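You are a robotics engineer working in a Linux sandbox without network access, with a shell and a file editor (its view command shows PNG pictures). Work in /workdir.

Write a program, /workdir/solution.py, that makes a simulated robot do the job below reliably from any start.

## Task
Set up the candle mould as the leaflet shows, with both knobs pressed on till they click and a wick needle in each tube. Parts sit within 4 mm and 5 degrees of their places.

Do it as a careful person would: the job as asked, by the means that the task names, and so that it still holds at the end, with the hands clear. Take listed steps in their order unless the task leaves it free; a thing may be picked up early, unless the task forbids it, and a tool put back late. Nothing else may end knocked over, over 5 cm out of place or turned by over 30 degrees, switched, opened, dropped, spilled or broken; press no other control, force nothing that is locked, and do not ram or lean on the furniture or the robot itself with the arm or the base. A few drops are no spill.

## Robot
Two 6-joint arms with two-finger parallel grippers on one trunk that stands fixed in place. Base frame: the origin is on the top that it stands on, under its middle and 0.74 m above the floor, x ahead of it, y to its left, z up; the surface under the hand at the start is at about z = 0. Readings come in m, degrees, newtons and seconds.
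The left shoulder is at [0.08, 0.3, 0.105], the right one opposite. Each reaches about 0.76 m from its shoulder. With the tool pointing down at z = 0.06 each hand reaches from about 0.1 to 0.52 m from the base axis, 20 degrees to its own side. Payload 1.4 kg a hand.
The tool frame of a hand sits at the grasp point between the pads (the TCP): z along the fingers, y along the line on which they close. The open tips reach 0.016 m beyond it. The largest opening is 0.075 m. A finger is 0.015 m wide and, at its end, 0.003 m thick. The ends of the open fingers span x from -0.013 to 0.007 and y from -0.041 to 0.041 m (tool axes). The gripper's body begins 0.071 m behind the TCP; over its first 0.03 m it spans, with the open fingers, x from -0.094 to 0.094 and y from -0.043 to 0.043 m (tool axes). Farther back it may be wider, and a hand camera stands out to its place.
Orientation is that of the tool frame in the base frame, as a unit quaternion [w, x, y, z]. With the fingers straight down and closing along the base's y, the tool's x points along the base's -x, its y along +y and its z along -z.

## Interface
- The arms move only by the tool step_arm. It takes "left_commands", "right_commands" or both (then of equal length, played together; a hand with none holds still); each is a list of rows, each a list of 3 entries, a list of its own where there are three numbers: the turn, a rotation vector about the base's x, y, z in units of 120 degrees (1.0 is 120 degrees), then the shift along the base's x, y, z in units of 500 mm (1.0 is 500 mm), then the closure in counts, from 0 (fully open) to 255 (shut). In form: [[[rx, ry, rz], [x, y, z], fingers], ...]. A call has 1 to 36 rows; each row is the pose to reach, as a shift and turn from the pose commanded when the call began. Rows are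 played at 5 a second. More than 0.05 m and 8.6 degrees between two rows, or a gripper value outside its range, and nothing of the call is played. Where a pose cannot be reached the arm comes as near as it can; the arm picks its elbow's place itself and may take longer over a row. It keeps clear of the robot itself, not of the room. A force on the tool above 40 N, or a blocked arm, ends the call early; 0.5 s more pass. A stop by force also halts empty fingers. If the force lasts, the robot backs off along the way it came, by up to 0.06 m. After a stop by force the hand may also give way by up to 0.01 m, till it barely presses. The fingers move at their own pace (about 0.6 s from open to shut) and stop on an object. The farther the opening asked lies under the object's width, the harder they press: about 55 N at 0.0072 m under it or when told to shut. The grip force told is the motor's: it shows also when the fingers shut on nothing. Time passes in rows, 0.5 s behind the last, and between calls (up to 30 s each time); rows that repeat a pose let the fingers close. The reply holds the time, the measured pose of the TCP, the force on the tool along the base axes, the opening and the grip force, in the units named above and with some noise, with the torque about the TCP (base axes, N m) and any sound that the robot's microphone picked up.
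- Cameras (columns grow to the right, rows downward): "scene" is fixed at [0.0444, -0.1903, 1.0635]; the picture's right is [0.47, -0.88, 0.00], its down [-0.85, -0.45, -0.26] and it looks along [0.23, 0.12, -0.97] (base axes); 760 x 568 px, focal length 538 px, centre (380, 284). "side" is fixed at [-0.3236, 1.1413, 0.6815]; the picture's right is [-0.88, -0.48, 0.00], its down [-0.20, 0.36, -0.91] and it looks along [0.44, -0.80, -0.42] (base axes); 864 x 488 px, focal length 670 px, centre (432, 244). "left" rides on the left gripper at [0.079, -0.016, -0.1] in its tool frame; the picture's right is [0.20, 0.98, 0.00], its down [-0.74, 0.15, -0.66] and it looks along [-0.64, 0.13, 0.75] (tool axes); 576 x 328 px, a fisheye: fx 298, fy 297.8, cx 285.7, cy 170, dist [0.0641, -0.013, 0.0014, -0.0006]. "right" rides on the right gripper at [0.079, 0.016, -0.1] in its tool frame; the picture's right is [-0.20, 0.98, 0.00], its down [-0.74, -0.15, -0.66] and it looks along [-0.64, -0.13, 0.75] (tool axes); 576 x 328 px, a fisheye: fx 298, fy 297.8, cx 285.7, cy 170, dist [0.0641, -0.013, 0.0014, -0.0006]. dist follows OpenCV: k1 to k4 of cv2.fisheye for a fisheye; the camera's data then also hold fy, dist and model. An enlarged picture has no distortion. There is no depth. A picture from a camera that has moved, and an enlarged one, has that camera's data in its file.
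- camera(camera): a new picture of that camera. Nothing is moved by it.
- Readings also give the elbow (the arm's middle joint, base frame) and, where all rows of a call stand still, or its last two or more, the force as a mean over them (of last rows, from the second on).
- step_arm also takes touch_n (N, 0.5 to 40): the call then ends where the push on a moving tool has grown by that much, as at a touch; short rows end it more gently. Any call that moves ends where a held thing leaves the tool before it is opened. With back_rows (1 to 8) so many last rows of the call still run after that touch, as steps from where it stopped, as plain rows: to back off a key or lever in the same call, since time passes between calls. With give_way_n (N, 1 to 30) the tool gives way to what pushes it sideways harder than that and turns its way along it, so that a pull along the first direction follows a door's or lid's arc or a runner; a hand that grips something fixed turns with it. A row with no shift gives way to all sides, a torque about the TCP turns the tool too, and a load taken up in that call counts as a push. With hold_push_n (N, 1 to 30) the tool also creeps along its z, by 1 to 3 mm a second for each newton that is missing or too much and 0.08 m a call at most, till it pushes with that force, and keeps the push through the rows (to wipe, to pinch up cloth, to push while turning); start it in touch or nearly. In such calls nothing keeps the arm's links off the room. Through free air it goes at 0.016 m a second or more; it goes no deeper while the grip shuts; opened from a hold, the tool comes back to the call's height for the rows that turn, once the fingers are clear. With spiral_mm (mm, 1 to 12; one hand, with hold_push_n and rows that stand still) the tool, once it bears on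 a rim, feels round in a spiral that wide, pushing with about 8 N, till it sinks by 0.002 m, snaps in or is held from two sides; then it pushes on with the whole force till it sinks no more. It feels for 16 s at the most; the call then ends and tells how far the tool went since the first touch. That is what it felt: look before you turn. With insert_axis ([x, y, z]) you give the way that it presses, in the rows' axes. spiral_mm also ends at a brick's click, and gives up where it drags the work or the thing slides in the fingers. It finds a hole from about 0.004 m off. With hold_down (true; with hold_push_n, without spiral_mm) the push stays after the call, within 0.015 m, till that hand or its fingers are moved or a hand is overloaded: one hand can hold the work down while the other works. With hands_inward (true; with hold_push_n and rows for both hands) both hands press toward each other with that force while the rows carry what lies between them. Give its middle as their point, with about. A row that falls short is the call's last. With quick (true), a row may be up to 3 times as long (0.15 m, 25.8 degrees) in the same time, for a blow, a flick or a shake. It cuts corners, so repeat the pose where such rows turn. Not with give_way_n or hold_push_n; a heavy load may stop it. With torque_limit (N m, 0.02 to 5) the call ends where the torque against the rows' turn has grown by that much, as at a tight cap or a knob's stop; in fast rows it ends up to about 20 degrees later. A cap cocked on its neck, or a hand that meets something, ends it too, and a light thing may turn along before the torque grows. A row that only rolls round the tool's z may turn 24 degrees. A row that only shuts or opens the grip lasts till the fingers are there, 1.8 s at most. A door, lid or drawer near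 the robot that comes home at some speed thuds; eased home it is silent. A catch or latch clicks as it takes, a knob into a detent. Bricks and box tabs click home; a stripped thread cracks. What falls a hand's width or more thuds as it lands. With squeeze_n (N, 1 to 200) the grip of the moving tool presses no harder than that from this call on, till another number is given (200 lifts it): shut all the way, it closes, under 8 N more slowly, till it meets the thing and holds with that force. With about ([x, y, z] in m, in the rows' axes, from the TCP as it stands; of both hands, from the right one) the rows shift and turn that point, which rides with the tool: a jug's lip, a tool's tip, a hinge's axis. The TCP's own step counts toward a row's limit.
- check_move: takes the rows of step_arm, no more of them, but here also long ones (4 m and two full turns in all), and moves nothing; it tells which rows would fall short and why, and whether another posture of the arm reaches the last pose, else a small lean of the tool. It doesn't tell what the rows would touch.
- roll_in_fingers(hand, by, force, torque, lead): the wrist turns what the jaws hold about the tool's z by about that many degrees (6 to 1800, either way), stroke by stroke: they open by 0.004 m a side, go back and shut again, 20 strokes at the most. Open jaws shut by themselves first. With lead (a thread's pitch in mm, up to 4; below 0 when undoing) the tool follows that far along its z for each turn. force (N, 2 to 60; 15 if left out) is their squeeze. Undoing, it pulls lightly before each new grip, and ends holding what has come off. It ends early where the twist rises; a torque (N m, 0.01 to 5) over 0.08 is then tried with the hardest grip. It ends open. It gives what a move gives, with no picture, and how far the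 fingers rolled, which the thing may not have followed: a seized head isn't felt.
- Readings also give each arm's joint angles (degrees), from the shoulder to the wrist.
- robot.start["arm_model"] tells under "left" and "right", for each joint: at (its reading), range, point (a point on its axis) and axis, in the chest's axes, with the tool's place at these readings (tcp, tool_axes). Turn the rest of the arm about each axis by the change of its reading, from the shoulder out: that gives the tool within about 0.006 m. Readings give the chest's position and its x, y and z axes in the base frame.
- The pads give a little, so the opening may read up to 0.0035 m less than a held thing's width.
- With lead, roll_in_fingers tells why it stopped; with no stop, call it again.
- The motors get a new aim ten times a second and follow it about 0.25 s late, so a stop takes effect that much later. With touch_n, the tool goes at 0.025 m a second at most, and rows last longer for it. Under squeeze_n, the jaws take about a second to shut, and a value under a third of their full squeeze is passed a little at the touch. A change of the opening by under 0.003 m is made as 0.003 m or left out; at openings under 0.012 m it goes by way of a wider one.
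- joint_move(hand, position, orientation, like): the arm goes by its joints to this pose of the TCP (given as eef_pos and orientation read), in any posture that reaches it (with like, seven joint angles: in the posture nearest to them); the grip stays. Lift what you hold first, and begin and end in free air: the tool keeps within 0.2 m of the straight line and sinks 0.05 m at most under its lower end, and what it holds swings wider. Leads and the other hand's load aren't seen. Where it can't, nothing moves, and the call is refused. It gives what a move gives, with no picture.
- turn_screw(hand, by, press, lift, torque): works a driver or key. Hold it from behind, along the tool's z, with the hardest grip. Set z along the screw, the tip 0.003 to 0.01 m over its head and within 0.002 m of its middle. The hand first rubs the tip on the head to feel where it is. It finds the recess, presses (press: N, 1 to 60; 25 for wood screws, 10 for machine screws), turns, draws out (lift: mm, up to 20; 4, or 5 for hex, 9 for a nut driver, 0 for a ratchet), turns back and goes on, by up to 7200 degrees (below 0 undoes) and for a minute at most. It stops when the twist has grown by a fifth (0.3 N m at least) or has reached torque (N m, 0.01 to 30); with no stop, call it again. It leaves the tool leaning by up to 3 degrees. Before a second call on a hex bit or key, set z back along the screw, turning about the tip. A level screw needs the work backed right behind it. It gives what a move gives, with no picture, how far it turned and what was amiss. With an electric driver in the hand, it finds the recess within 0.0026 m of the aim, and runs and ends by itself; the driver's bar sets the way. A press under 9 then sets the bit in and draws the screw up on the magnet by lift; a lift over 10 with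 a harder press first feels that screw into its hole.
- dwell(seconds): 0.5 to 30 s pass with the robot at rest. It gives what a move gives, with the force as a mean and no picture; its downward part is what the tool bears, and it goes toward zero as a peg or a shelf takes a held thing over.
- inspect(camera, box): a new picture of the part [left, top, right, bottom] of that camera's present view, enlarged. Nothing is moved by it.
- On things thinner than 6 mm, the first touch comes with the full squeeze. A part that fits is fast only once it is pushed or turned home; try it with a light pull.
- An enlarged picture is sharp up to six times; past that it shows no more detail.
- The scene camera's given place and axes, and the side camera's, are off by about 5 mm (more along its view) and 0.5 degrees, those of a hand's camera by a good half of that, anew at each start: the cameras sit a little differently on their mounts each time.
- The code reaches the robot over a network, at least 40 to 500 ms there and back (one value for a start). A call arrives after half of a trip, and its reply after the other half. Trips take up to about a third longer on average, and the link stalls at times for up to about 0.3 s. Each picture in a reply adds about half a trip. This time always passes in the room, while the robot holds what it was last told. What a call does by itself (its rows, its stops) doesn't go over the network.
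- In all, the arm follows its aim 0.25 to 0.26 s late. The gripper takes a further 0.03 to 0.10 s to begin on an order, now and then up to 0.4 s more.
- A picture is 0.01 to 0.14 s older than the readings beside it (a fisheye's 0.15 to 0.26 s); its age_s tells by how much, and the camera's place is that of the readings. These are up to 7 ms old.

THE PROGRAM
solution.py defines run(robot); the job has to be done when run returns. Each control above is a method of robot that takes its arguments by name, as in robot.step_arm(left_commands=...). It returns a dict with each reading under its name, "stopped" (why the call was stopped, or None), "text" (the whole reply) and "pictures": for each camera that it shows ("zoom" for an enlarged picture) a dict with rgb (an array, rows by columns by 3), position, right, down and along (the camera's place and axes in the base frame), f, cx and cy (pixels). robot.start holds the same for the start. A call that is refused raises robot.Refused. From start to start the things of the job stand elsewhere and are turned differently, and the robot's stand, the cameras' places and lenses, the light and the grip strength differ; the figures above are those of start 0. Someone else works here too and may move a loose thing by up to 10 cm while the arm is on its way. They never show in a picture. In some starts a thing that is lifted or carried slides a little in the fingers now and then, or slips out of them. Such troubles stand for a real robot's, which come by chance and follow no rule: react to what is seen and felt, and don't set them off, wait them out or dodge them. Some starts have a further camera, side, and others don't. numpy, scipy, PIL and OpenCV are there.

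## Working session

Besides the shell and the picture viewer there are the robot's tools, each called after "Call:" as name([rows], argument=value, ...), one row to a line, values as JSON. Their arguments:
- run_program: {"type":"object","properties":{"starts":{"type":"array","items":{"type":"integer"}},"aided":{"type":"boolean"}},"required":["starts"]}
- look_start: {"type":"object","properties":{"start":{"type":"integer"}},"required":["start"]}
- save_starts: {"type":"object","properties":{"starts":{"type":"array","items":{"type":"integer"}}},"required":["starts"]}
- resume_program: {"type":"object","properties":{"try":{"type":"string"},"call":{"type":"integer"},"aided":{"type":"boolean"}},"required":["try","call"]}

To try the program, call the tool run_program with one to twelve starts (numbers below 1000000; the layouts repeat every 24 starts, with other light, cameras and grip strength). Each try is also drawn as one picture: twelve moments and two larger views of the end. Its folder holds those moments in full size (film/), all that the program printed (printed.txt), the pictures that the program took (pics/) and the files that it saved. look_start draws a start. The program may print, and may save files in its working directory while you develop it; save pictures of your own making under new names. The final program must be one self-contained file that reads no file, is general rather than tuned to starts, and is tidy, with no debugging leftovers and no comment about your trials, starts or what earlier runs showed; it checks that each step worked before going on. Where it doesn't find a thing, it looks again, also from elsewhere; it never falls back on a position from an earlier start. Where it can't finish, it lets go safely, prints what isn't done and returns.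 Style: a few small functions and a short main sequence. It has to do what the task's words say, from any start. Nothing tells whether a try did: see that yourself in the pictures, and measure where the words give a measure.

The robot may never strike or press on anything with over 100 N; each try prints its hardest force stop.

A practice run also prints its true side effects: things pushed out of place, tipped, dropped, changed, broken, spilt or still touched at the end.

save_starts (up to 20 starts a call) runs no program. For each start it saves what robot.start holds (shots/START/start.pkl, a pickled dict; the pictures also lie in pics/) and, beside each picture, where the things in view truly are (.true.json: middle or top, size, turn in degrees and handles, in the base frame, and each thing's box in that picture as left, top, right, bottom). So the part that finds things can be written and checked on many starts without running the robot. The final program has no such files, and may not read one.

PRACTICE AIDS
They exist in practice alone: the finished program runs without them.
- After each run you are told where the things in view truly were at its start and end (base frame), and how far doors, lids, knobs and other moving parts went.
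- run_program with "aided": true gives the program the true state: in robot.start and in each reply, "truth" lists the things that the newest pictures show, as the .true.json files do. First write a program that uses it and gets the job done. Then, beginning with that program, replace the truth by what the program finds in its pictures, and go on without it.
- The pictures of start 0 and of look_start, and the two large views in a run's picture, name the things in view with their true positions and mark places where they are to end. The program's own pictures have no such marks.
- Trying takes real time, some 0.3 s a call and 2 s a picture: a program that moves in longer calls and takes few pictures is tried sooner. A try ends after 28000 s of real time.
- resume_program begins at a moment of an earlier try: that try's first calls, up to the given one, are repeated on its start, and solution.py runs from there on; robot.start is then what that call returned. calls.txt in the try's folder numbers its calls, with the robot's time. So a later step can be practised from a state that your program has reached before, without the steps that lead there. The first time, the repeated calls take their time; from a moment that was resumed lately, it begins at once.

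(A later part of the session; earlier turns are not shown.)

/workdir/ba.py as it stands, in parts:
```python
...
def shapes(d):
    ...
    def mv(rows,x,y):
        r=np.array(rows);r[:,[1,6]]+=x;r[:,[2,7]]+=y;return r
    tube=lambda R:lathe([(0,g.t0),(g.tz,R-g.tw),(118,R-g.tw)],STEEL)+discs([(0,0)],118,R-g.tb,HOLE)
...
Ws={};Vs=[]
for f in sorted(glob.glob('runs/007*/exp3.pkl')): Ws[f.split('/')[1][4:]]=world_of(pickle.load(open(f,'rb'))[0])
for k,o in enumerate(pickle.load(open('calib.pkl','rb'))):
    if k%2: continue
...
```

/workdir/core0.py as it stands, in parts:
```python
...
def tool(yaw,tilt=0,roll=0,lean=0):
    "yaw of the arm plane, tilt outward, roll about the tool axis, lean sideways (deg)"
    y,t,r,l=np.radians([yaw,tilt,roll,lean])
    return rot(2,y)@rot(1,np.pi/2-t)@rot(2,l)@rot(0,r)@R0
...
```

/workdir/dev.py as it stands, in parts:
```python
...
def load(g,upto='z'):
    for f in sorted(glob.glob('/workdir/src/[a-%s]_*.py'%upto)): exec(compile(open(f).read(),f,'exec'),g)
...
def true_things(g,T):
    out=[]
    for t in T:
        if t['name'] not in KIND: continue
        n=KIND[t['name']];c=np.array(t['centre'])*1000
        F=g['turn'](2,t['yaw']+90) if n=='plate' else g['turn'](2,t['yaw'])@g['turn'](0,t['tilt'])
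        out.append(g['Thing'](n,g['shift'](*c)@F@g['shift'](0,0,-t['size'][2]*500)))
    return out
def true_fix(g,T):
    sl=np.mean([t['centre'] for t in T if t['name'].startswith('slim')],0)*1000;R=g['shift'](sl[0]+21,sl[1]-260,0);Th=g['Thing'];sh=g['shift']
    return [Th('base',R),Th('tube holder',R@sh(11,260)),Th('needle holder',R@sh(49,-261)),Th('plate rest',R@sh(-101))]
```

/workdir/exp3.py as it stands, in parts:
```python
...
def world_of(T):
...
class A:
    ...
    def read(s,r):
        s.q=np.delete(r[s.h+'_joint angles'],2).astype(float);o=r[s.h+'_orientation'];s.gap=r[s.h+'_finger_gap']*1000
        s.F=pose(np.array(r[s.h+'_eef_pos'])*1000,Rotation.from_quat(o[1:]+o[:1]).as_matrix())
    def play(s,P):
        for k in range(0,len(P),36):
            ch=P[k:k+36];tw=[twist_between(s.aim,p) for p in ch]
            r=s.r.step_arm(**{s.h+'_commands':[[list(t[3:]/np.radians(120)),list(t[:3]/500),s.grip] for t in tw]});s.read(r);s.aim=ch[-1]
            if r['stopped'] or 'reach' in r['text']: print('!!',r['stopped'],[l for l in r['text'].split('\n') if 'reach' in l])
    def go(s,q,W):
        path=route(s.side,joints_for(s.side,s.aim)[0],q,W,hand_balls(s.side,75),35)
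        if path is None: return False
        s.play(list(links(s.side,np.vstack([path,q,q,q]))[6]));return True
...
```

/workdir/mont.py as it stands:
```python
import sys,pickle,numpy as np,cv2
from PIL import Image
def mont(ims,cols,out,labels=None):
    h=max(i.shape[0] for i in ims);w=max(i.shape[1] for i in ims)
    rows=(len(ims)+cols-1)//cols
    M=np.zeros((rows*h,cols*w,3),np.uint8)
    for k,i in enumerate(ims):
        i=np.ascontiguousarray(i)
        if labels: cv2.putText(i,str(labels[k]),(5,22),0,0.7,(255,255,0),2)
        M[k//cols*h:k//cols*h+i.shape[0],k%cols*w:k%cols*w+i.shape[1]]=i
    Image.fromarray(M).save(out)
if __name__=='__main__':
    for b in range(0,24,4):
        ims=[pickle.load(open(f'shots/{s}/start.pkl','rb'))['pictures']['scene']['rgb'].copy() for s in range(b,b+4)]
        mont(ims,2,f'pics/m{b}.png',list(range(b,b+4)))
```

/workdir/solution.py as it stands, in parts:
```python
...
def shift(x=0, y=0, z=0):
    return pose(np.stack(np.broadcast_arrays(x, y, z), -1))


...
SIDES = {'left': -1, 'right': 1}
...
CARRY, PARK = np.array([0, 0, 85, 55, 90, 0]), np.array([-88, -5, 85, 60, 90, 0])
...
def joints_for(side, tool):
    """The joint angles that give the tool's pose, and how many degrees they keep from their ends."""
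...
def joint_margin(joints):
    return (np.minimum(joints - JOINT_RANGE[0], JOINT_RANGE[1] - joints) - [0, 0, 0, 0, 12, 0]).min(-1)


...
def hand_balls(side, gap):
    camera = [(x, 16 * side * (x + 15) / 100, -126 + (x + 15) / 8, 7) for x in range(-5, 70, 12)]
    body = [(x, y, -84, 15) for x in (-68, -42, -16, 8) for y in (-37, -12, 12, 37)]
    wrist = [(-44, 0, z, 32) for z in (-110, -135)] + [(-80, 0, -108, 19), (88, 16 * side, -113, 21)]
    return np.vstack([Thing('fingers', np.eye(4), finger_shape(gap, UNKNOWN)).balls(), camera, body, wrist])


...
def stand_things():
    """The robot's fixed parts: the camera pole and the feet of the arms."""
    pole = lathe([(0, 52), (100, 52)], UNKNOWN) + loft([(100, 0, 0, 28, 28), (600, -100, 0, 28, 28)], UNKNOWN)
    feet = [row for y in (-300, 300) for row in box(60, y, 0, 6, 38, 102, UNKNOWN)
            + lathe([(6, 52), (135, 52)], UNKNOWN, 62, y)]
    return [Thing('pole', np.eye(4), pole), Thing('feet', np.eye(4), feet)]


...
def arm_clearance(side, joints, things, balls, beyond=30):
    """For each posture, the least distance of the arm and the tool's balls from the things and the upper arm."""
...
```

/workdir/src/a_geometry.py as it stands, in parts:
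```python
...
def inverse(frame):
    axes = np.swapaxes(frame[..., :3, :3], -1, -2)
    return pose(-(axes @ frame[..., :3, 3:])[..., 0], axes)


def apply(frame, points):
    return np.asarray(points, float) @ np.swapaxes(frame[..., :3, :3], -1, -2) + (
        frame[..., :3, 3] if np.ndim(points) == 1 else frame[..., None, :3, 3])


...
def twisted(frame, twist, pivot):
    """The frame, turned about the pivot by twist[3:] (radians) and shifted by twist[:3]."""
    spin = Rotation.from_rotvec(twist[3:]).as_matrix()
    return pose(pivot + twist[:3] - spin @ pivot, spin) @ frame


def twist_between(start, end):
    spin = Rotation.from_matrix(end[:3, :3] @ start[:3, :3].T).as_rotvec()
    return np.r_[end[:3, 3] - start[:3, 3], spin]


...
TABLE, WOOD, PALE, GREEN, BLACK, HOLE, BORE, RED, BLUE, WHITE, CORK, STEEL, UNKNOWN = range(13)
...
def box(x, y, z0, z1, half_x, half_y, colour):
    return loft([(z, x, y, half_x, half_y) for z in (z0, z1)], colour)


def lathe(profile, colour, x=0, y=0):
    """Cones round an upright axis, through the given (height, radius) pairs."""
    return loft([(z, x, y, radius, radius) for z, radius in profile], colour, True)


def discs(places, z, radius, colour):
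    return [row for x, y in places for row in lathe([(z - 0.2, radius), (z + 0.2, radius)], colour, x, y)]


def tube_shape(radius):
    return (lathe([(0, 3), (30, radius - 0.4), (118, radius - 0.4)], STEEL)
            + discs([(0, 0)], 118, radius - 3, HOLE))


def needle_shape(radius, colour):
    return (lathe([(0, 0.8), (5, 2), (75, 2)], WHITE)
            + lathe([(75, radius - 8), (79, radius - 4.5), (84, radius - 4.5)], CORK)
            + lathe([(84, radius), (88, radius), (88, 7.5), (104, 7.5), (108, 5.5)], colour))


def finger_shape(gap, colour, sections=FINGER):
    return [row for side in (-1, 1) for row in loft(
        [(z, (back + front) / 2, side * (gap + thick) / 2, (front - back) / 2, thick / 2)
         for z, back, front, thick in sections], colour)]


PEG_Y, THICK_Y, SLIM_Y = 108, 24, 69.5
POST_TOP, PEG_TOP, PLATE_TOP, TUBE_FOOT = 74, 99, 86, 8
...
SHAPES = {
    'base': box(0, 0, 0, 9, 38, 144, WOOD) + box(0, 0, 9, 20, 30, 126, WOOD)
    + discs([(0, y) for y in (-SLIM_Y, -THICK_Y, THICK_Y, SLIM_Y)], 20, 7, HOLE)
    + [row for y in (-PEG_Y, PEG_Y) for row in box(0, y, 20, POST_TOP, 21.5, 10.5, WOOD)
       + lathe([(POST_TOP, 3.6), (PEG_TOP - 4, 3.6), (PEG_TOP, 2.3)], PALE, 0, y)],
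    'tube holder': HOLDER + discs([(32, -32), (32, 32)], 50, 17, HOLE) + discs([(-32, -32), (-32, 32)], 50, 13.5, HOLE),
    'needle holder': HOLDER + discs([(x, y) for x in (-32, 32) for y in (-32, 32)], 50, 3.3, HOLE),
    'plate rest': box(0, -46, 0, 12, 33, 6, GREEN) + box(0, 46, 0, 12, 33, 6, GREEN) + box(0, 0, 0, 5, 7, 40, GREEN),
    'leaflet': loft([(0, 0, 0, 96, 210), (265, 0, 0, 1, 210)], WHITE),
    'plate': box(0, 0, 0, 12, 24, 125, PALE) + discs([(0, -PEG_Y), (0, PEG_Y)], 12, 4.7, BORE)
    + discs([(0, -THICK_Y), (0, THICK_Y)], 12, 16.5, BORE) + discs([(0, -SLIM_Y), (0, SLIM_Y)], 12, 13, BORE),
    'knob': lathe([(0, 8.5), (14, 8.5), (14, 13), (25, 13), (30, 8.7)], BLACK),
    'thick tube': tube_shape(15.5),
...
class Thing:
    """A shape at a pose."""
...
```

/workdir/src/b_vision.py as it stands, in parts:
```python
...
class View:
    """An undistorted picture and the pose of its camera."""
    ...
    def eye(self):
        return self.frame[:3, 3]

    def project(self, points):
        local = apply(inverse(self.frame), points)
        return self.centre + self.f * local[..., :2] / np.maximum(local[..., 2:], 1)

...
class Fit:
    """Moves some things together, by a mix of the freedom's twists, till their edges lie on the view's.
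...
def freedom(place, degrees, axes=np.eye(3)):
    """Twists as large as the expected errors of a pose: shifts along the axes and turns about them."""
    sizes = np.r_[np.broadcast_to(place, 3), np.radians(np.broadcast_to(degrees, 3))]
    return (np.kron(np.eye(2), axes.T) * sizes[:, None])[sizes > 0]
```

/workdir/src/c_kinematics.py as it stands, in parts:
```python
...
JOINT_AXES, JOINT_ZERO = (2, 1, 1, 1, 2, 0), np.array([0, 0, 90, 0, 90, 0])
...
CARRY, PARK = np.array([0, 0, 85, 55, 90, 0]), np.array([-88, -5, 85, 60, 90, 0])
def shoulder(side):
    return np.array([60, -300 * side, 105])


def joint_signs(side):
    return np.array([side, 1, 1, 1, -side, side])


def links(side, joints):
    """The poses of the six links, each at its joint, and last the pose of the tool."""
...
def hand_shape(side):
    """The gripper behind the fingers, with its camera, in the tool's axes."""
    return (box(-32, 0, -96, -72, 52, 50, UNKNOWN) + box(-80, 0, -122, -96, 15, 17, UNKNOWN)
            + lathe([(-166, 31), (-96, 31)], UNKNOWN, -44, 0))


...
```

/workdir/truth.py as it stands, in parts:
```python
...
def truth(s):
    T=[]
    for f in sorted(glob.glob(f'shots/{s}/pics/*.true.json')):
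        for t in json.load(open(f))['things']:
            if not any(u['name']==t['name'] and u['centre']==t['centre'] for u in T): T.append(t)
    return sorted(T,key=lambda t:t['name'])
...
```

```bash
cd /workdir && sed -i 's/r=np.array(rows);/r=np.array(rows,float);/' ba.py && time python ba.py
```

```text
0 0.3943061067582762
1 0.5198222753572114
2 0.583588798073318
3 0.6201891657982584
4 0.6339326695618402
5 0.6412924256106425
6 0.6434996019581023
7 0.6452812277509691
{'fz': 8.1, 'fx': 39.9, 'fy': 144.8, 'sz': 19.8, 'sx': 30.3, 'sy': 125.2, 'hr': 6.8, 'ty': 24.0, 'ly': 69.0, 'py': 108.0, 'pz': 73.7, 'px': 21.3, 'pw': 10.7, 'gr': 4.1, 'gz': 98.9, 'gc': 2.8, 'gt': 2.8, 'Hz0': 7.8, 'Hx': 57.9, 'Hy0': 71.6, 'Hz': 50.0, 'Hw': 57.9, 'Hx0': 59.1, 'Tr': 16.9, 'Sr': 13.6, 'Nr': 3.4, 'THx': 11.0, 'THy': 260.3, 'NHx': 49.7, 'NHy': -260.1, 'Rx': -102.0, 'Ry': 47.0, 'Rz': 10.5, 'Rl': 32.3, 'Rw': 5.8, 'Rb': 2.8, 'Rbw': 8.0, 'Pr0': 4.3, 'Pr1': 16.1, 'Pr2': 12.5, 'k0': 8.7, 'kz': 15.6, 'kz2': 25.5, 'kt': 8.5, 'kr': 12.8, 't0': 3.1, 'tz': 28.4, 'tw': -0.1, 'tb': 2.5, 'n0': 1.0, 'nz': 5.3, 'nr': 1.9, 'c0': 75.7, 'cr0': 6.7, 'c1': 78.2, 'cr1': 4.2, 'd0': 84.9, 'd1': 88.9, 'hh': 7.3, 'h1': 104.7, 'ht': 6.0}
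plate [227.   100.01  11.85] [-0.  0.  1.]
slim tube [307.96 392.12   8.5 ] [-0.  0.  1.]
blue needle [ 346.8  -128.1     8.24] [-0.04 -0.04  1.  ]
slim tube [307.37 328.29   8.41] [0. 0. 1.]
blue needle [ 347.03 -192.21    8.3 ] [-0.04 -0.03  1.  ]
thick tube [275.71 262.3   15.46] [ 1. -0.  0.]
red needle [348.87 -76.11   1.58] [-0.94  0.31  0.17]
thick tube [462.59 141.31  15.53] [-0.09  1.    0.  ]
red needle [ 567.1  -227.29    2.12] [-0.88  0.44  0.17]
knob [145.87 164.77   0.23] [ 0.02 -0.01  1.  ]
knob [462.18 -38.65   0.28] [0. 0. 1.]
leaflet [633. 134.   0.] [0. 0. 1.]
real	1m34.841s
user	1m37.290s
sys	0m1.995s
```

View /workdir/start0/pics/000_scene.png

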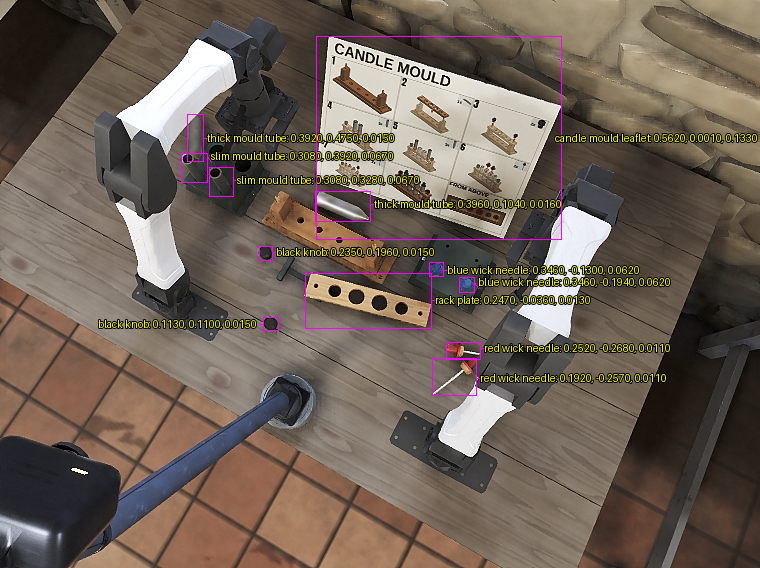

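```bash
cd /workdir && python - <<'E'
import re
s=open('src/a_geometry.py').read()
s=s.replace("""lathe([(0, 3), (30, radius - 0.4), (118, radius - 0.4)], STEEL)
            + discs([(0, 0)], 118, radius - 3, HOLE))""","""lathe([(0, 3), (28.5, radius), (118, radius)], STEEL)
            + discs([(0, 0)], 118, radius - 2.5, HOLE))""")
s=s.replace("[(0, 0.8), (5, 2), (75, 2)]","[(0, 1), (5, 2), (75.5, 2)]")
s=s.replace("[(75, radius - 8), (79, radius - 4.5), (84, radius - 4.5)]","[(75.5, radius - 6.7), (78.2, radius - 4.2), (85, radius - 4.2)]")
s=s.replace("[(84, radius), (88, radius), (88, 7.5), (104, 7.5), (108, 5.5)]","[(85, radius), (89, radius), (89, 7.4), (105, 7.4), (108, 6)]")
s=s.replace("108, 24, 69.5","108, 24, 69")
s=s.replace("box(0, 0, 0, 9, 38, 144, WOOD) + box(0, 0, 9, 20, 30, 126, WOOD)","box(0, 0, 0, 8, 40, 145, WOOD) + box(0, 0, 8, 20, 30, 125, WOOD)")
s=s.replace("[(POST_TOP, 3.6), (PEG_TOP - 4, 3.6), (PEG_TOP, 2.3)]","[(POST_TOP, 4), (PEG_TOP - 3, 4), (PEG_TOP, 2.7)]")
s=s.replace("box(0, -46, 0, 12, 33, 6, GREEN) + box(0, 46, 0, 12, 33, 6, GREEN) + box(0, 0, 0, 5, 7, 40, GREEN)","box(0, -47, 0, 11.5, 32, 6, GREEN) + box(0, 47, 0, 11.5, 32, 6, GREEN) + box(0, 0, 0, 3, 8, 41, GREEN)")
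s=s.replace("12, 4.7, BORE","12, 4.4, BORE").replace("12, 16.5, BORE","12, 16.1, BORE").replace("12, 13, BORE","12, 12.6, BORE")
s=s.replace("[(0, 8.5), (14, 8.5), (14, 13), (25, 13), (30, 8.7)]","[(0, 8.7), (15.5, 8.7), (15.5, 12.9), (25.5, 12.9), (30, 8.5)]")
open('src/a_geometry.py','w').write(s)
for f in ('dev.py','exp3.py'):
    s=open(f).read().replace("49,-261","50,-260").replace("(-101)","(-102)");open(f,'w').write(s)
E
cat t.py; cat > t.py <<'E'
from dev import *;load(globals())
src=open('exp3.py').read();exec(src[:src.index('class A')])
Ws={f:world_of(pickle.load(open(f,'rb'))[0]) for f in sorted(glob.glob('runs/007*/exp3.pkl'))}
out=[]
for o in pickle.load(open('calib.pkl','rb')):
    v=View(o[7]);cam_read=v.frame;v.frame=o[4]@inverse(o[3])@v.frame;W=Ws[o[0]]
    hand=[Thing('hand',o[4],hand_shape(o[1])+finger_shape(75,UNKNOWN))]
    fr=freedom(2,0.7);f=Fit(v,W[:3],W[3:]+hand,fr,v.eye,2,300)
    out.append(dict(start=o[0].split('/')[1][4:],side=o[1],q=o[2],tool=o[3],cam_read=cam_read,cam=inverse(f.motion)@v.frame,info=f.information/np.outer(np.diag(fr),np.diag(fr)),quality=f.quality,seen=f.seen,qc=o[8]))
pickle.dump(out,open('calib2.pkl','wb'))
print(np.percentile([o['quality'] for o in out],[0,5,25,50,90]))
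E
python t.py
```

```text
from dev import *;load(globals())
src=open('exp3.py').read();exec(src[:src.index('class A')])
out=[];ims=[]
for f in sorted(glob.glob('runs/007*/exp3.pkl')):
    T,log=pickle.load(open(f,'rb'));W=world_of(T);fix=W[:4];oth=W[4:]+stand_things()
    for k,l in enumerate(log):
        if l[0]=='scene': continue
        side=SIDES[l[0]];v=View(l[1]);tool=l[3];mount=inverse(tool)@v.frame
        hand=[Thing('hand',tool,hand_shape(side)+finger_shape(l[4],UNKNOWN))]
        t=time.time();wrist=apply(tool,[-44,0,-166.])
        v0=v.frame.copy();tot=np.eye(4)
        for fr,tr in ((freedom(6,3),4000),(freedom(2,0.7),500)):
            hand=[Thing('hand',v.frame@inverse(mount),hand_shape(side)+finger_shape(l[4],UNKNOWN))]
            ft=Fit(v,fix,oth+hand,fr,wrist,3,tr);v.frame=inverse(ft.motion)@v.frame
        true=v.frame@inverse(mount);d=twist_between(np.eye(4),inverse(tool)@true)
        print(f[5:16],l[0][0],k,'q%.2f seen%4.0f t%.1f'%(ft.quality,ft.seen,time.time()-t),np.round(l[2]).astype(int),np.round(d[:3],1),np.degrees(d[3:]).round(2)) if f.count('start3') else 0
        out.append((f,side,l[2],tool,true,ft.quality,ft.seen,l[1],l[5]))
        if k%9==2 and len(ims)<6: ims.append(draw(v,Edges(v,fix,oth+hand,3)))
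pickle.dump(out,open('calib.pkl','wb'));mont(ims,3,'pics/a.png')
print(np.sort([o[5] for o in out]).round(2))
[0.64 0.69 0.74 0.79 0.88]
```

```bash
cd /workdir && cat > km.py <<'E'
from dev import *;load(globals())
from scipy.optimize import least_squares
O=pickle.load(open('calib2.pkl','rb'))
def torques(side,q):
    F=links(side,q);ax=np.array([F[k][:3,JOINT_AXES[k]]*joint_signs(side)[k] for k in range(6)]);pt=np.array([F[k][:3,3] for k in range(6)])
    def t(link,p):
        c=apply(F[link],p);r=np.einsum('ij,ij->i',np.cross(c-pt,-Z),ax);r[min(link,5)+1:]=0;return r/100
    return t(1,[0,0,150.]),t(2,[130,0,55.]),t(3,[50,0,10.]),t(6,[-30,0,-105.])
def model(o,x,mode):
    side=o['side'];q=o['q'];T=o['T'];tau=0.7*T[0]+1.0*T[1]+0.7*T[2]+0.9*T[3]
    dq=x[:6].copy()
    if 'g' in mode: dq+=x[18:24]*tau
    if 'b' in mode: dq+=x[24:30]*np.tanh(tau/0.05)
    if 'e' in mode: dq+=x[30:36]*np.clip(o['qc']-q,-1,1)
    if 's' in mode: dq+=x[36:42]*np.radians(q-CARRY)
    if 'h' in mode: dq+=x[42:48]*np.sin(np.radians(q))+x[48:54]*np.cos(np.radians(q))
    if 'H' in mode: dq+=x[54:60]*np.sin(2*np.radians(q))+x[60:66]*np.cos(2*np.radians(q))
    F0=links(side,q)[6];F=links(side,q+dq)[6]
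    mount=inverse(o['tool'])@o['cam_read']
    if 'w' in mode: F=twisted(F,np.r_[x[12:15],np.radians(x[15:18])],shoulder(side))
    return F@mount@twisted(np.eye(4),np.r_[x[6:9],np.radians(x[9:12])],np.zeros(3))
for o in O: o['T']=torques(o['side'],o['q'])
prior=np.r_[[3]*6,[3]*3,[.4]*3,[2]*3,[.3]*3,[1]*6,[1]*6,[1]*6,[1]*6,[1]*24]
def res(x,G,mode,raw=False):
    r=[]
    for o in G:
        C=model(o,x,mode);t=twist_between(o['cam'],C)
        if raw:
            m=inverse(o['cam_read'])@o['tool'];u=twist_between(o['cam']@m,C@m);r.append(np.r_[u[:3],np.degrees(u[3:])])
        else:
            m=inverse(o['cam_read'])@o['tool'];u=twist_between(o['cam']@m,C@m);r.append(np.r_[u[:3]/0.7,np.degrees(u[3:])/0.25])
    return np.array(r) if raw else np.r_[np.concatenate(r),x/prior]
if __name__=='__main__':
  for mode in sys.argv[1:]:
    print('==',mode)
    for st in sorted({o['start'] for o in O}):
        for side in(-1,1):
            G=[o for o in O if o['start']==st and o['side']==side]
            x=least_squares(res,np.zeros(66),args=(G,mode),method='lm',max_nfev=400).x
            r=res(x,G,mode,True);print(st,side,'rms',np.sqrt((r**2).mean(0)),'off',x[:6].round(1),*[c+str(x[i:i+n].round(2)) for c,i,n in(('g',18,6),('b',24,6),('e',30,6),('s',36,6),('h',42,12),('w',12,6),('m',6,6)) if c in mode])
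E
time python km.py m g gb gw
```

```text
== m
start15 -1 rms [1.17 1.17 1.51 0.28 0.51 0.21] off [-0.3  0.2  0.3  0.8 -0.9 -5.2] m[-2.98  1.08  1.81  0.21  0.33  0.51]
start15 1 rms [1.77 1.41 1.61 0.45 0.43 0.46] off [ 0.7 -0.9  1.1 -1.8 -0.2  0.5] m[-1.39  4.02  3.64 -0.18 -0.26 -0.34]
start20 -1 rms [1.61 1.55 1.53 0.39 0.54 0.37] off [-1.2  0.9 -0.4  2.3 -0.4  0.8] m[-1.22 -1.43  2.58 -0.16  0.06  0.14]
start20 1 rms [2.62 2.52 3.05 0.63 0.76 0.97] off [ 1.9 -1.5  1.6 -3.2  1.2  2.9] m[ 5.28  3.08  5.53  0.49  0.05 -0.61]
start3 -1 rms [1.92 3.06 1.88 0.23 0.38 0.23] off [ 1.4 -1.5  3.1 -3.7  1.4  4.1] m[-2.99  5.39 -4.85 -0.24 -0.05 -0.13]
start3 1 rms [1.41 1.12 2.01 0.39 0.52 0.53] off [ 0.6  0.2  0.4 -0.3  0.  -2.5] m[ 1.61  1.7   1.1  -0.13  0.02 -0.2 ]
== g
start15 -1 rms [1.21 1.16 1.42 0.27 0.46 0.21] off [-0.3  0.2 -1.   0.6 -0.8 -5.1] g[ 0.   -0.    0.23  0.26 -0.4  -0.36]
start15 1 rms [1.64 1.46 1.46 0.43 0.4  0.41] off [ 0.8 -2.   0.4 -1.6 -0.1  0.6] g[ 0.    0.16  0.13 -0.08 -0.    1.66]
start20 -1 rms [1.31 1.61 1.27 0.43 0.49 0.36] off [-1.2  1.5 -0.7  2.1 -0.4  0.8] g[ 0.   -0.08  0.05  0.47 -0.54  1.72]
start20 1 rms [2.35 2.88 2.26 0.68 0.71 0.95] off [ 1.9 -2.9  1.8 -3.4  1.   2.9] g[ 0.    0.17 -0.02  0.43  0.9   1.77]
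start3 -1 rms [1.8  2.8  1.27 0.36 0.41 0.25] off [ 1.3 -2.1  8.6 -3.8  1.4  4. ] g[ 0.    0.09 -0.95  0.26  0.42  0.17]
start3 1 rms [1.4  1.17 1.92 0.37 0.51 0.5 ] off [ 0.6  0.2 -0.5 -0.4  0.  -2.5] g[ 0.   -0.01  0.12  0.38  0.57  0.09]
== gb
start15 -1 rms [1.2  1.17 1.41 0.28 0.46 0.21] off [-0.3  0.2 -0.9  0.5 -0.8 -5.1] g[ 0.   -0.    0.22  0.22 -0.75 -0.28] b[ 0.    0.02 -0.1   0.13  0.1  -0.01]
start15 1 rms [1.5  1.46 1.41 0.44 0.39 0.41] off [ 0.8 -1.9  0.3 -1.7 -0.1  0.6] g[ 0.    0.16  0.12 -0.08 -1.46  0.59] b[ 0.   -0.21  0.04  0.02  0.43  0.16]
start20 -1 rms [1.21 1.48 1.18 0.48 0.47 0.36] off [-1.3  1.3 -0.7  2.1 -0.4  0.8] g[ 0.   -0.08  0.07  0.44  1.19  0.79] b[ 0.    0.15 -0.08 -0.01 -0.59  0.14]
start20 1 rms [2.32 2.84 2.2  0.67 0.73 0.94] off [ 1.9 -2.7  1.7 -3.   1.1  2.9] g[ 0.    0.17 -0.05  0.45 -0.84  0.55] b[ 0.   -0.3   0.19 -0.32  0.51  0.16]
start3 -1 rms [1.78 2.8  1.25 0.36 0.41 0.25] off [ 1.3 -1.9  7.8 -3.8  1.4  4. ] g[ 0.    0.09 -0.95  0.35 -0.13  0.12] b[ 0.   -0.21  0.86 -0.07  0.15  0.01]
start3 1 rms [1.4  1.16 1.9  0.36 0.5  0.49] off [ 0.6  0.1 -0.2 -0.4  0.1 -2.5] g[ 0.   -0.01  0.08  0.49 -0.73 -0.51] b[ 0.    0.02 -0.02 -0.12  0.32  0.08]
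== gw
start15 -1 rms [0.98 0.83 0.74 0.14 0.43 0.14] off [-0.1  0.2  0.6  0.6 -1.2 -4.6] g[0.   0.03 0.01 0.42 0.32 0.27] w[ 3.41  0.62 -0.97  0.19 -1.03  0.  ]
start15 1 rms [1.19 0.55 0.71 0.13 0.22 0.19] off [-0.4 -0.3  0.3 -1.3 -0.9  0. ] g[ 0.    0.05 -0.02 -0.02 -0.03  0.13] w[-6.41  2.11 -1.57 -0.34 -0.93 -0.  ]
start20 -1 rms [0.97 1.   0.7  0.3  0.35 0.18] off [-0.2 -0.1  0.4  2.3 -0.7  1.8] g[ 0.    0.03  0.06  0.33 -0.07  1.73] w[ 9.84  2.58 -3.23  0.25 -0.68  0.  ]
start20 1 rms [1.45 1.14 1.68 0.24 0.33 0.26] off [-0.   0.  -1.1 -2.9  0.1  1.8] g[0.   0.08 0.21 0.03 0.88 0.89] w[-13.85   0.52   0.91   0.12  -1.24  -0.  ]
start3 -1 rms [0.69 0.74 0.54 0.14 0.29 0.17] off [ 0.6  0.   0.1 -1.8  1.3  3.4] g[ 0.    0.04 -0.1   0.32  0.57 -0.02] w[-10.56   2.75  -1.67  -0.26  -0.26  -0.01]
start3 1 rms [0.97 0.68 0.9  0.17 0.27 0.25] off [-0.4  0.5 -0.3 -0.4 -1.1 -2.5] g[0.   0.03 0.07 0.28 0.52 0.68] w[-3.12  0.88 -0.52 -0.37 -1.28 -0.  ]
real	0m59.476s
user	0m59.613s
sys	0m0.044s
```

```bash
cd /workdir && cat > km2.py <<'E'
from km import *
from scipy.optimize import minimize
def feats(o):
    side=o['side'];q=o['q'];F=links(side,q);tool=F[6];p=tool[:3,3];T=o['T'];tau=0.7*T[0]+1.0*T[1]+0.7*T[2]+0.9*T[3]
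    ax=np.array([F[k][:3,JOINT_AXES[k]]*joint_signs(side)[k] for k in range(6)]);pt=np.array([F[k][:3,3] for k in range(6)])
    J=np.c_[np.cross(ax,p-pt),ax].T*np.radians(1)
    rot=lambda A,c:np.c_[np.cross(A.T,p-c),A.T].T*np.radians(1);tr=lambda A:np.r_[A,0*A]
    r=np.radians(q);f={}
    for k in range(6):
        f['off%d'%k]=J[:,k:k+1]
    f['g123']=(J*tau)[:,1:3];f['g456']=(J*tau)[:,3:];f['b']=J*np.tanh(tau/0.05);f['e']=J*np.clip(o['qc']-q,-1,1);f['s']=J*np.radians(q-CARRY)
    for n in(1,2,3): f['h%d'%n]=np.c_[J*np.sin(n*r),J*np.cos(n*r)]
    cam=o['cam_read'];f['mt']=tr(cam[:3,:3]);f['mr']=rot(cam[:3,:3],cam[:3,3]);f['wt']=tr(np.eye(3));f['wr']=rot(np.eye(3),shoulder(side))
    f['lt']=np.hstack([tr(F[k][:3,:3]) for k in range(5)]);f['lr']=np.hstack([rot(F[k][:3,:3],pt[k]) for k in range(5)])
    m=inverse(cam)@o['tool'];y=twist_between(tool,o['cam']@m)
    # measurement covariance about the tool
    A=np.eye(6);d=p-cam[:3,3];A[:3,3:]=-np.cross(d,np.eye(3)).T
    return f,y,A@np.linalg.inv(o['info']+1e-6*np.eye(6))@A.T,J
for o in O: o['f'],o['y'],o['C'],o['J']=feats(o)
names=list(O[0]['f'])
GG=[[o for o in O if o['start']==st and o['side']==side] for st in sorted({o['start'] for o in O}) for side in(-1,1)]
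from scipy.linalg import block_diag,cho_factor,cho_solve
D=[]
for G in GG:
    K=[(lambda A:A@A.T)(np.vstack([o['f'][n] for o in G])) for n in names]
    K+=[block_diag(*[o['C'] for o in G])]+[block_diag(*[np.outer(o['J'][:,k],o['J'][:,k]) for o in G]) for k in range(6)]
    D.append((np.array(K),np.concatenate([o['y'] for o in G])))
names+=['meas']+['n%d'%k for k in range(6)]
def nll(l):
    s=np.exp(2*l);t=0;g=0
    for K,y in D:
        C=np.tensordot(s,K,1);Ci=np.linalg.inv(C);a=Ci@y;t+=0.5*y@a+0.5*np.linalg.slogdet(C)[1];g=g+np.tensordot(K,Ci-np.outer(a,a),2)*s
    return t,g
if __name__=='__main__':
    r=minimize(nll,np.zeros(len(names))-0.5,jac=True,method='L-BFGS-B',bounds=[(-6,3)]*len(names));print(r.fun,{n:round(float(np.exp(l)),2) for n,l in zip(names,r.x)})
    s=np.exp(2*r.x)
    for (K,y),G in zip(D,GG):
        Ci=np.linalg.inv(np.tensordot(s,K,1));a=Ci@y
        e=np.array([np.linalg.solve(Ci[i:i+6,i:i+6],a[i:i+6]) for i in range(0,len(y),6)]);e[:,3:]*=57.3
        print('loo',np.sqrt((e**2).mean(0)))
        for n in names[:-7]:
            if s[names.index(n)]>0.01 and n not in('lt','lr'): print('   ',n,s[names.index(n)]*np.vstack([o['f'][n] for o in G]).T@a,end='')
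        print()
E
time python km2.py
```

```text
-2536.1550007144883 {'off0': 0.0, 'off1': 0.24, 'off2': 0.28, 'off3': 1.95, 'off4': 0.92, 'off5': 2.77, 'g123': 0.05, 'g456': 0.22, 'b': 0.1, 'e': 0.15, 's': 0.0, 'h1': 0.0, 'h2': 0.01, 'h3': 0.0, 'mt': 2.9, 'mr': 0.22, 'wt': 5.82, 'wr': 0.66, 'lt': 0.04, 'lr': 0.05, 'meas': 2.33, 'n0': 0.09, 'n1': 0.04, 'n2': 0.0, 'n3': 0.06, 'n4': 0.04, 'n5': 0.07}
loo [0.92 0.66 0.81 0.15 0.48 0.1 ]
    off1 [0.08]    off2 [0.17]    off3 [0.98]    off4 [-1.15]    off5 [-4.69]    g456 [0.21 0.08 0.  ]    e [-0.41 -0.08 -0.02 -0.03 -0.04 -0.  ]    mt [-1.64  2.48  0.69]    mr [0.08 0.16 0.21]    wt [ 4.02 -0.01 -2.99]    wr [ 0.24 -1.09  0.05]
loo [1.1  0.52 0.83 0.15 0.23 0.16]
    off1 [0.08]    off2 [0.03]    off3 [-1.37]    off4 [-0.8]    off5 [-0.08]    g456 [ 0.09 -0.06  0.02]    e [-0.39 -0.01 -0.01 -0.03  0.04  0.02]    mt [-2.91  5.51  4.5 ]    mr [ 0.25 -0.14 -0.07]    wt [-8.15  1.92 -0.09]    wr [-0.19 -0.91 -0.48]
loo [0.95 1.04 0.77 0.31 0.38 0.15]
    off1 [-0.04]    off2 [0.34]    off3 [2.57]    off4 [-0.73]    off5 [1.95]    g456 [0.12 0.32 0.09]    e [-0.35 -0.02 -0.02 -0.03 -0.04 -0.01]    mt [-0.6   1.3   1.08]    mr [-0.2   0.13  0.1 ]    wt [11.24  2.15 -4.34]    wr [ 0.1  -1.09  0.1 ]
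loo [1.45 1.2  1.9  0.26 0.35 0.24]
    off1 [0.09]    off2 [-0.03]    off3 [-3.04]    off4 [0.27]    off5 [1.49]    g456 [0.26 0.11 0.04]    e [-0.34 -0.01  0.04  0.05  0.01 -0.03]    mt [3.58 2.67 6.51]    mr [ 0.56  0.04 -0.02]    wt [-15.02   0.93   1.  ]    wr [ 0.   -1.14 -0.1 ]
loo [0.72 0.82 0.74 0.15 0.32 0.18]
    off1 [-0.13]    off2 [-0.18]    off3 [-1.98]    off4 [1.13]    off5 [3.37]    g456 [0.25 0.11 0.  ]    e [-0.24  0.02 -0.03 -0.03 -0.03 -0.08]    mt [-2.09 -0.85  1.92]    mr [-0.12 -0.09 -0.07]    wt [-10.71   2.6   -0.77]    wr [-0.01 -0.13 -0.53]
loo [0.99 0.72 0.99 0.15 0.3  0.25]
    off1 [0.37]    off2 [0.17]    off3 [-0.34]    off4 [-1.1]    off5 [-2.53]    g456 [ 0.21  0.15 -0.01]    e [-0.23 -0.    0.02 -0.1  -0.01 -0.1 ]    mt [1.3  1.45 1.42]    mr [-0.11  0.01 -0.05]    wt [-2.65  1.36 -0.99]    wr [-0.27 -1.53 -0.37]
real	0m2.946s
user	0m5.497s
sys	0m0.099s
```

```bash
cd /workdir && python - <<'E'
s=open('km2.py').read()
s=s.replace("    m=inverse(cam)","""    Rk={'start3':0}
    d=BASE[o['start']]-cam[:3,3];f['fs']=np.r_[cam[:3,2]*(d@cam[:3,2])/100,0,0,0][:,None]
    f['aff']=np.hstack([tr(np.eye(3))*v/100 for v in p-shoulder(side)])
    f['tt']=np.hstack([tr(tool[:3,:3]*0+np.eye(3))*v for v in tool[:3,:3].ravel()])
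    for k in range(6): f['pj%d'%k]=np.r_[J[:3,k],0,0,0][:,None]
    for k in range(3): f['wt%d'%k]=tr(np.eye(3))[:,k:k+1];f['wr%d'%k]=rot(np.eye(3),shoulder(side))[:,k:k+1];f['tr%d'%k]=rot(np.eye(3),p)[:,k:k+1]
    del f['wt'],f['wr']
    for k in range(6): f['e%d'%k]=f['e'][:,k:k+1]
    del f['e']
    m=inverse(cam)""")
s=s.replace("def feats","BASE={f.split('/')[1][4:]:true_fix(globals(),pickle.load(open(f,'rb'))[0])[0].middle for f in glob.glob('runs/007*/exp3.pkl')}\ndef feats")
s=s.replace("n not in('lt','lr')","n not in('lt','lr','aff','tt')")
open('km3.py','w').write(s)
E
python km3.py
```

```text
-2602.952507627046 {'off0': 0.22, 'off1': 0.39, 'off2': 0.37, 'off3': 1.95, 'off4': 0.86, 'off5': 2.78, 'g123': 0.05, 'g456': 0.27, 'b': 0.1, 's': 0.0, 'h1': 0.0, 'h2': 0.02, 'h3': 0.0, 'mt': 2.84, 'mr': 0.22, 'lt': 0.0, 'lr': 0.05, 'fs': 0.0, 'aff': 0.0, 'tt': 0.14, 'pj0': 0.0, 'pj1': 0.0, 'pj2': 0.0, 'pj3': 0.0, 'pj4': 0.18, 'pj5': 0.02, 'wt0': 9.63, 'wr0': 0.0, 'tr0': 0.0, 'wt1': 1.55, 'wr1': 1.18, 'tr1': 0.21, 'wt2': 2.0, 'wr2': 0.22, 'tr2': 0.0, 'e0': 0.45, 'e1': 0.01, 'e2': 0.01, 'e3': 0.04, 'e4': 0.0, 'e5': 0.03, 'meas': 2.27, 'n0': 0.08, 'n1': 0.02, 'n2': 0.03, 'n3': 0.04, 'n4': 0.05, 'n5': 0.05}
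loo [0.88 0.59 0.79 0.15 0.47 0.1 ]
    off0 [-0.02]    off1 [0.29]    off2 [0.25]    off3 [0.79]    off4 [-1.01]    off5 [-4.75]    g456 [0.27 0.24 0.  ]    b [0.   0.02 0.02 0.07 0.13 0.04]    mt [-1.74  1.93  0.89]    mr [0.07 0.15 0.2 ]    pj4 [-0.13]    wt0 [3.93]    wt1 [0.2]    wr1 [-1.27]    tr1 [0.14]    wt2 [-2.52]    wr2 [0.02]    e0 [-0.52]
loo [1.02 0.51 0.8  0.15 0.22 0.16]
    off0 [-0.23]    off1 [0.24]    off2 [0.]    off3 [-1.51]    off4 [-0.73]    off5 [-0.14]    g456 [0.09 0.01 0.06]    b [ 0.    0.02  0.   -0.05  0.11  0.09]    mt [-2.88  5.12  4.65]    mr [ 0.25 -0.14 -0.06]    pj4 [-0.08]    wt0 [-8.12]    wt1 [1.48]    wr1 [-1.15]    tr1 [0.27]    wt2 [-0.38]    wr2 [-0.23]    e0 [-0.54]
loo [0.95 1.02 0.78 0.31 0.39 0.14]
    off0 [-0.05]    off1 [-0.01]    off2 [0.56]    off3 [2.52]    off4 [-0.7]    off5 [1.94]    g456 [0.2  0.48 0.12]    b [ 0.   -0.    0.04  0.16  0.04  0.07]    mt [-0.6   1.22  1.18]    mr [-0.18  0.13  0.1 ]    pj4 [-0.05]    wt0 [11.41]    wt1 [2.02]    wr1 [-1.05]    tr1 [-0.12]    wt2 [-3.66]    wr2 [0.05]    e0 [-0.45]
loo [1.34 1.22 1.79 0.26 0.35 0.23]
    off0 [-0.04]    off1 [0.14]    off2 [-0.1]    off3 [-3.03]    off4 [0.38]    off5 [1.39]    g456 [0.23 0.13 0.08]    b [ 0.    0.01 -0.01 -0.01  0.12  0.08]    mt [3.69 2.47 6.43]    mr [ 0.54  0.04 -0.01]    pj4 [-0.23]    wt0 [-14.85]    wt1 [0.47]    wr1 [-1.2]    tr1 [0.26]    wt2 [0.54]    wr2 [-0.04]    e0 [-0.47]
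loo [0.75 0.78 0.73 0.14 0.32 0.18]
    off0 [0.23]    off1 [-0.2]    off2 [-0.22]    off3 [-1.95]    off4 [1.11]    off5 [3.34]    g456 [0.24 0.12 0.01]    b [ 0.   -0.01 -0.02  0.08  0.08  0.01]    mt [-2.06 -0.86  1.94]    mr [-0.12 -0.1  -0.08]    pj4 [0.01]    wt0 [-10.85]    wt1 [2.46]    wr1 [-0.08]    tr1 [-0.05]    wt2 [-0.63]    wr2 [-0.23]    e0 [-0.27]
loo [0.99 0.67 0.99 0.15 0.3  0.24]
    off0 [-0.14]    off1 [0.71]    off2 [0.17]    off3 [-0.53]    off4 [-0.97]    off5 [-2.57]    g456 [ 0.24  0.21 -0.03]    b [0.   0.05 0.01 0.04 0.12 0.09]    mt [1.31 1.12 1.53]    mr [-0.12  0.02 -0.03]    pj4 [-0.25]    wt0 [-2.3]    wt1 [0.67]    wr1 [-1.67]    tr1 [0.12]    wt2 [-0.6]    wr2 [-0.14]    e0 [-0.31]
```

```bash
cd /workdir
cat exp1.py | head -40; python - <<'E'
from dev import *;load(globals())
log=pickle.load(open('runs/005_start3/exp1.pkl','rb'))[2] if glob.glob('runs/005_start3/exp1.pkl') else pickle.load(open(glob.glob('runs/005_start3/*.pkl')[0],'rb'))[2]
for l in log[:8]: print(l[:2],l[2]['rgb'].shape,l[2]['f'],l[2]['cx'],l[2]['cy'],l[2]['along'])
for s in range(24):
    p=pickle.load(open(f'shots/{s}/start.pkl','rb'))['pictures']['scene'];v=View(p)
    from truth import truth
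    W=true_things(globals(),truth(s));px=np.array([v.project(t.middle) for t in W])
    print(s,v.eye.round(),round(v.f),'mm/px %.2f'%(v.eye[2]/v.f),px.min(0).round(),px.max(0).round(),len(W))
E
```

```text
CAM={'left':(np.array([0.079,-0.016,-0.1]),np.array([-0.64,0.13,0.75])),'right':(np.array([0.079,0.016,-0.1]),np.array([-0.64,-0.13,0.75]))}
def proj(c,P):
    d=np.array(P)-c['position'];z=d@c['along'];return np.array([c['cx']+c['f']*(d@c['right'])/z,c['cy']+c['f']*(d@c['down'])/z])
def run(robot):
    T=robot.start['truth'];log=[]
    sl=np.mean([t['centre'] for t in T if t['name'].startswith('slim')],0)
    B=np.array([sl[0]+0.032,sl[1]-0.26,0])
    A={h:Arm(robot,h) for h in SIGN}
    up=np.radians([0,0,85,55,90,0]);park=np.radians([-85,0,85,55,90,0])
    for a in A.values():
        a.line(a.cp+[0,0,0.02]);u=up.copy();u[0]=a.q[0];a.joint(u,park,hold=2)
    for cam in ('scene','side'):
        c=robot.camera(camera=cam)['pictures'][cam];log.append(('full',cam,c))
        pts=[B+[0,.075,.04],B+[0,-.075,.04],B+[0,.26,.06],B+[0,-.26,.06],B+[-.112,0,0]]+[t['centre'] for t in T if t['name'][:3] in('rac','red','thi','bla')]
        for k,P in enumerate(pts if cam=='scene' else pts[:5]+pts[5:][::2]):
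            u,v=proj(c,P);w=max(c['f']*0.125/np.linalg.norm(np.array(P)-c['position']),63);h=w*c['rgb'].shape[0]/c['rgb'].shape[1]
            try: log.append(('zoom',cam,robot.inspect(camera=cam,box=[int(u-w),int(v-h),int(u+w),int(v+h)])['pictures']['zoom']))
            except robot.Refused as e: print(e)
    rng=np.random.default_rng(1)
    for h,a in A.items():
        a.joint(up);n=0
        for _ in range(20000):
            q=rng.uniform(np.radians([-70,-40,40,-40,25,-110]),np.radians([70,60,150,83,155,110]));p,R,J,_=fk(h,q,True)
            cp=p+R@CAM[h][0];d=B+[0,0,0.03]-cp;D=np.linalg.norm(d)
            if not(0.17<p[2] and cp[2]>0.17 and p[0]<0.42 and cp[0]<0.42 and J[4][0]<0.45 and 0.18<D<0.36 and d@R@CAM[h][1]/D>0.96 and np.hypot(*p[:2])>0.17 and np.hypot(*cp[:2])>0.17 and np.hypot(*J[3][:2])>0.17): continue
            path=fk(h,np.linspace(ik(h,a.cp,a.cR)[0],q,10))[0]
            if path[:,2].min()<0.165 or path[:,0].max()>0.44: continue
            a.joint(q,hold=2);a.read(robot.dwell(seconds=0.5))
            log.append(('hand',h,robot.camera(camera=h)['pictures'][h],a.q.copy(),a.p.copy(),a.R.copy(),q))
            n+=1
            if n==16: break
        print(h,n)
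        if h=='left':
            a.joint(ik(h,np.array([0.3,0.2,0.19]),tool(-20,30))[0],hold=2)
            for ax in range(3):
                for st in [1]*6+[-1]*10+[3,3,-3,-3,10,-10]:
                    a.line(a.cp+np.eye(3)[ax]*st/1000,hold=1)
                    print(ax,st,np.round((a.p-a.cp)*1000,1),np.round(np.degrees(a.q-ik(h,a.cp,a.cR)[0]),2),a.f)
        a.joint(up,park)
    pickle.dump((B,T,log),open(f'exp1_{int(B[1]*1000)}_{int(T[0]["centre"][0]*1000)}.pkl','wb'))
('full', 'scene') (568, 760, 3) 703.8 380.0 284.0 [ 0.24  0.04 -0.97]
('zoom', 'scene') (568, 760, 3) 3303.8 894.0 450.6 [ 0.24  0.04 -0.97]
('zoom', 'scene') (568, 760, 3) 3261.5 440.2 381.3 [ 0.24  0.04 -0.97]
('zoom', 'scene') (568, 760, 3) 3406.9 1500.6 559.9 [ 0.24  0.04 -0.97]
('zoom', 'scene') (568, 760, 3) 3222.2 -123.6 316.0 [ 0.24  0.04 -0.97]
('zoom', 'scene') (568, 760, 3) 3322.3 717.5 57.4 [ 0.24  0.04 -0.97]
('zoom', 'scene') (568, 760, 3) 3276.7 717.5 69.8 [ 0.24  0.04 -0.97]
('zoom', 'scene') (568, 760, 3) 3446.2 1175.7 460.3 [ 0.24  0.04 -0.97]
0 [  44. -190. 1064.] 538 mm/px 1.97 [185. 133.] [464. 375.] 11
1 [ 195. -341. 1110.] 482 mm/px 2.30 [342. 118.] [454. 434.] 11
2 [ -26.  532. 1415.] 780 mm/px 1.81 [210. 134.] [445. 480.] 11
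3 [  58.  -37. 1074.] 704 mm/px 1.53 [121. 181.] [525. 376.] 11
4 [  92.  414. 1067.] 595 mm/px 1.79 [274. 144.] [492. 468.] 11
5 [ 114.  -49. 1057.] 645 mm/px 1.64 [141. 179.] [555. 364.] 11
6 [ -10. -210. 1130.] 576 mm/px 1.96 [239. 117.] [544. 312.] 11
7 [  88.  422. 1067.] 540 mm/px 1.97 [275. 138.] [471. 473.] 11
8 [ -91.  -63. 1429.] 780 mm/px 1.83 [184. 213.] [504. 362.] 11
9 [ -70.  -47. 1087.] 665 mm/px 1.64 [187. 131.] [534. 359.] 11
10 [ 440.  270. 1119.] 699 mm/px 1.60 [186. 185.] [608. 443.] 11
11 [ -40. -267. 1429.] 757 mm/px 1.89 [301.  69.] [525. 401.] 11
12 [ 140. -164. 1069.] 472 mm/px 2.26 [226. 159.] [483. 367.] 11
13 [ 338.  374. 1442.] 746 mm/px 1.93 [253. 145.] [473. 484.] 11
14 [ 167.  491. 1093.] 530 mm/px 2.06 [228. 146.] [408. 492.] 11
15 [ 410.  156. 1198.] 559 mm/px 2.14 [178. 191.] [501. 506.] 11
16 [  86. -140. 1038.] 673 mm/px 1.54 [189.  75.] [513. 357.] 11
17 [ 415.  240. 1129.] 472 mm/px 2.39 [303. 190.] [482. 486.] 11
18 [  96.  311. 1116.] 626 mm/px 1.78 [161. 131.] [460. 467.] 11
19 [  -1.  122. 1099.] 709 mm/px 1.55 [115. 197.] [590. 338.] 11
20 [ 186. -102. 1090.] 570 mm/px 1.91 [345.  67.] [550. 431.] 11
21 [ -93.  -26. 1374.] 780 mm/px 1.76 [144. 157.] [521. 403.] 11
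22 [ 463.  -40. 1128.] 608 mm/px 1.86 [260. 221.] [672. 464.] 11
23 [ -93.  -45. 1092.] 572 mm/px 1.91 [166. 168.] [501. 378.] 11
```

```bash
cd /workdir && python - <<'E'
s=open('exp3.py').read()
s=s[:s.index('def run')]
s=s.replace("s.aim=ch[-1]\n","s.aim=ch[-1];LOG.append((s.side,joints_for(s.side,np.array(ch))[0],s.q,r[s.h+'_force'],r['time_s']))\n")
s+='''
LOG=[]
def run(robot):
    T=robot.start['truth'];W=world_of(T)+stand_things();P={}
    AA={h:A(robot,h) for h in SIDES}
    for a in AA.values(): a.play([shift(0,0,20)@a.aim]);a.go(PARK,W)
    P['full']=robot.camera(camera='scene')['pictures']['scene'];v=View(P['full'])
    P['tiles']=[robot.inspect(camera='scene',box=[x,y,x+380,y+284])['pictures']['zoom'] for y in (0,284) for x in (0,380)]
    r=robot.camera(camera='scene');T=r.get('truth',T);P['zoom']=[]
    for t in world_of(T):
        if t.name in('leaflet','plate rest','slim tube','blue needle'): continue
        u,w=v.project(t.middle);k=64 if t.name not in('base','plate') else 110
        P['zoom'].append((t.name,robot.inspect(camera='scene',box=[int(max(u-k,0)),int(max(w-k*.75,0)),int(min(u+k,760)),int(min(w+k*.75,568))])['pictures']['zoom']))
    P['park']={h:a.q for h,a in AA.items()}
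    rng=np.random.default_rng(int(T[0]['centre'][0]*1000))
    a=AA[['left','right'][rng.integers(2)]]
    Q=rng.uniform([-75,-35,35,-50,20,-112],[75,75,150,83,160,112],(20000,6));F=links(a.side,Q)[6]
    Q=Q[(F[:,2,3]>80)&(F[:,2,3]<240)&(F[:,2,2]<-0.3)&(joint_margin(Q)>8)&(F[:,0,3]<400)][:300];Q=Q[arm_clearance(a.side,Q,W,hand_balls(a.side,75),70)>60]
    for q in Q[:3]:
        if not a.go(q,W): continue
        base=a.aim
        for k in range(12):
            if k%3==2: a.play([a.aim])
            else: a.play([twisted(base,rng.normal(size=6)*np.r_[1,1,1,.003,.003,.003]*[1,3,8,3][k//3],base[:3,3])])
    pickle.dump((T,robot.start['truth'],P,LOG),open('exp4.pkl','wb'))
'''
open('exp4.py','w').write(s)
E
cat src/[a-c]_*.py exp4.py > solution.py
```

```text
(no output)
```

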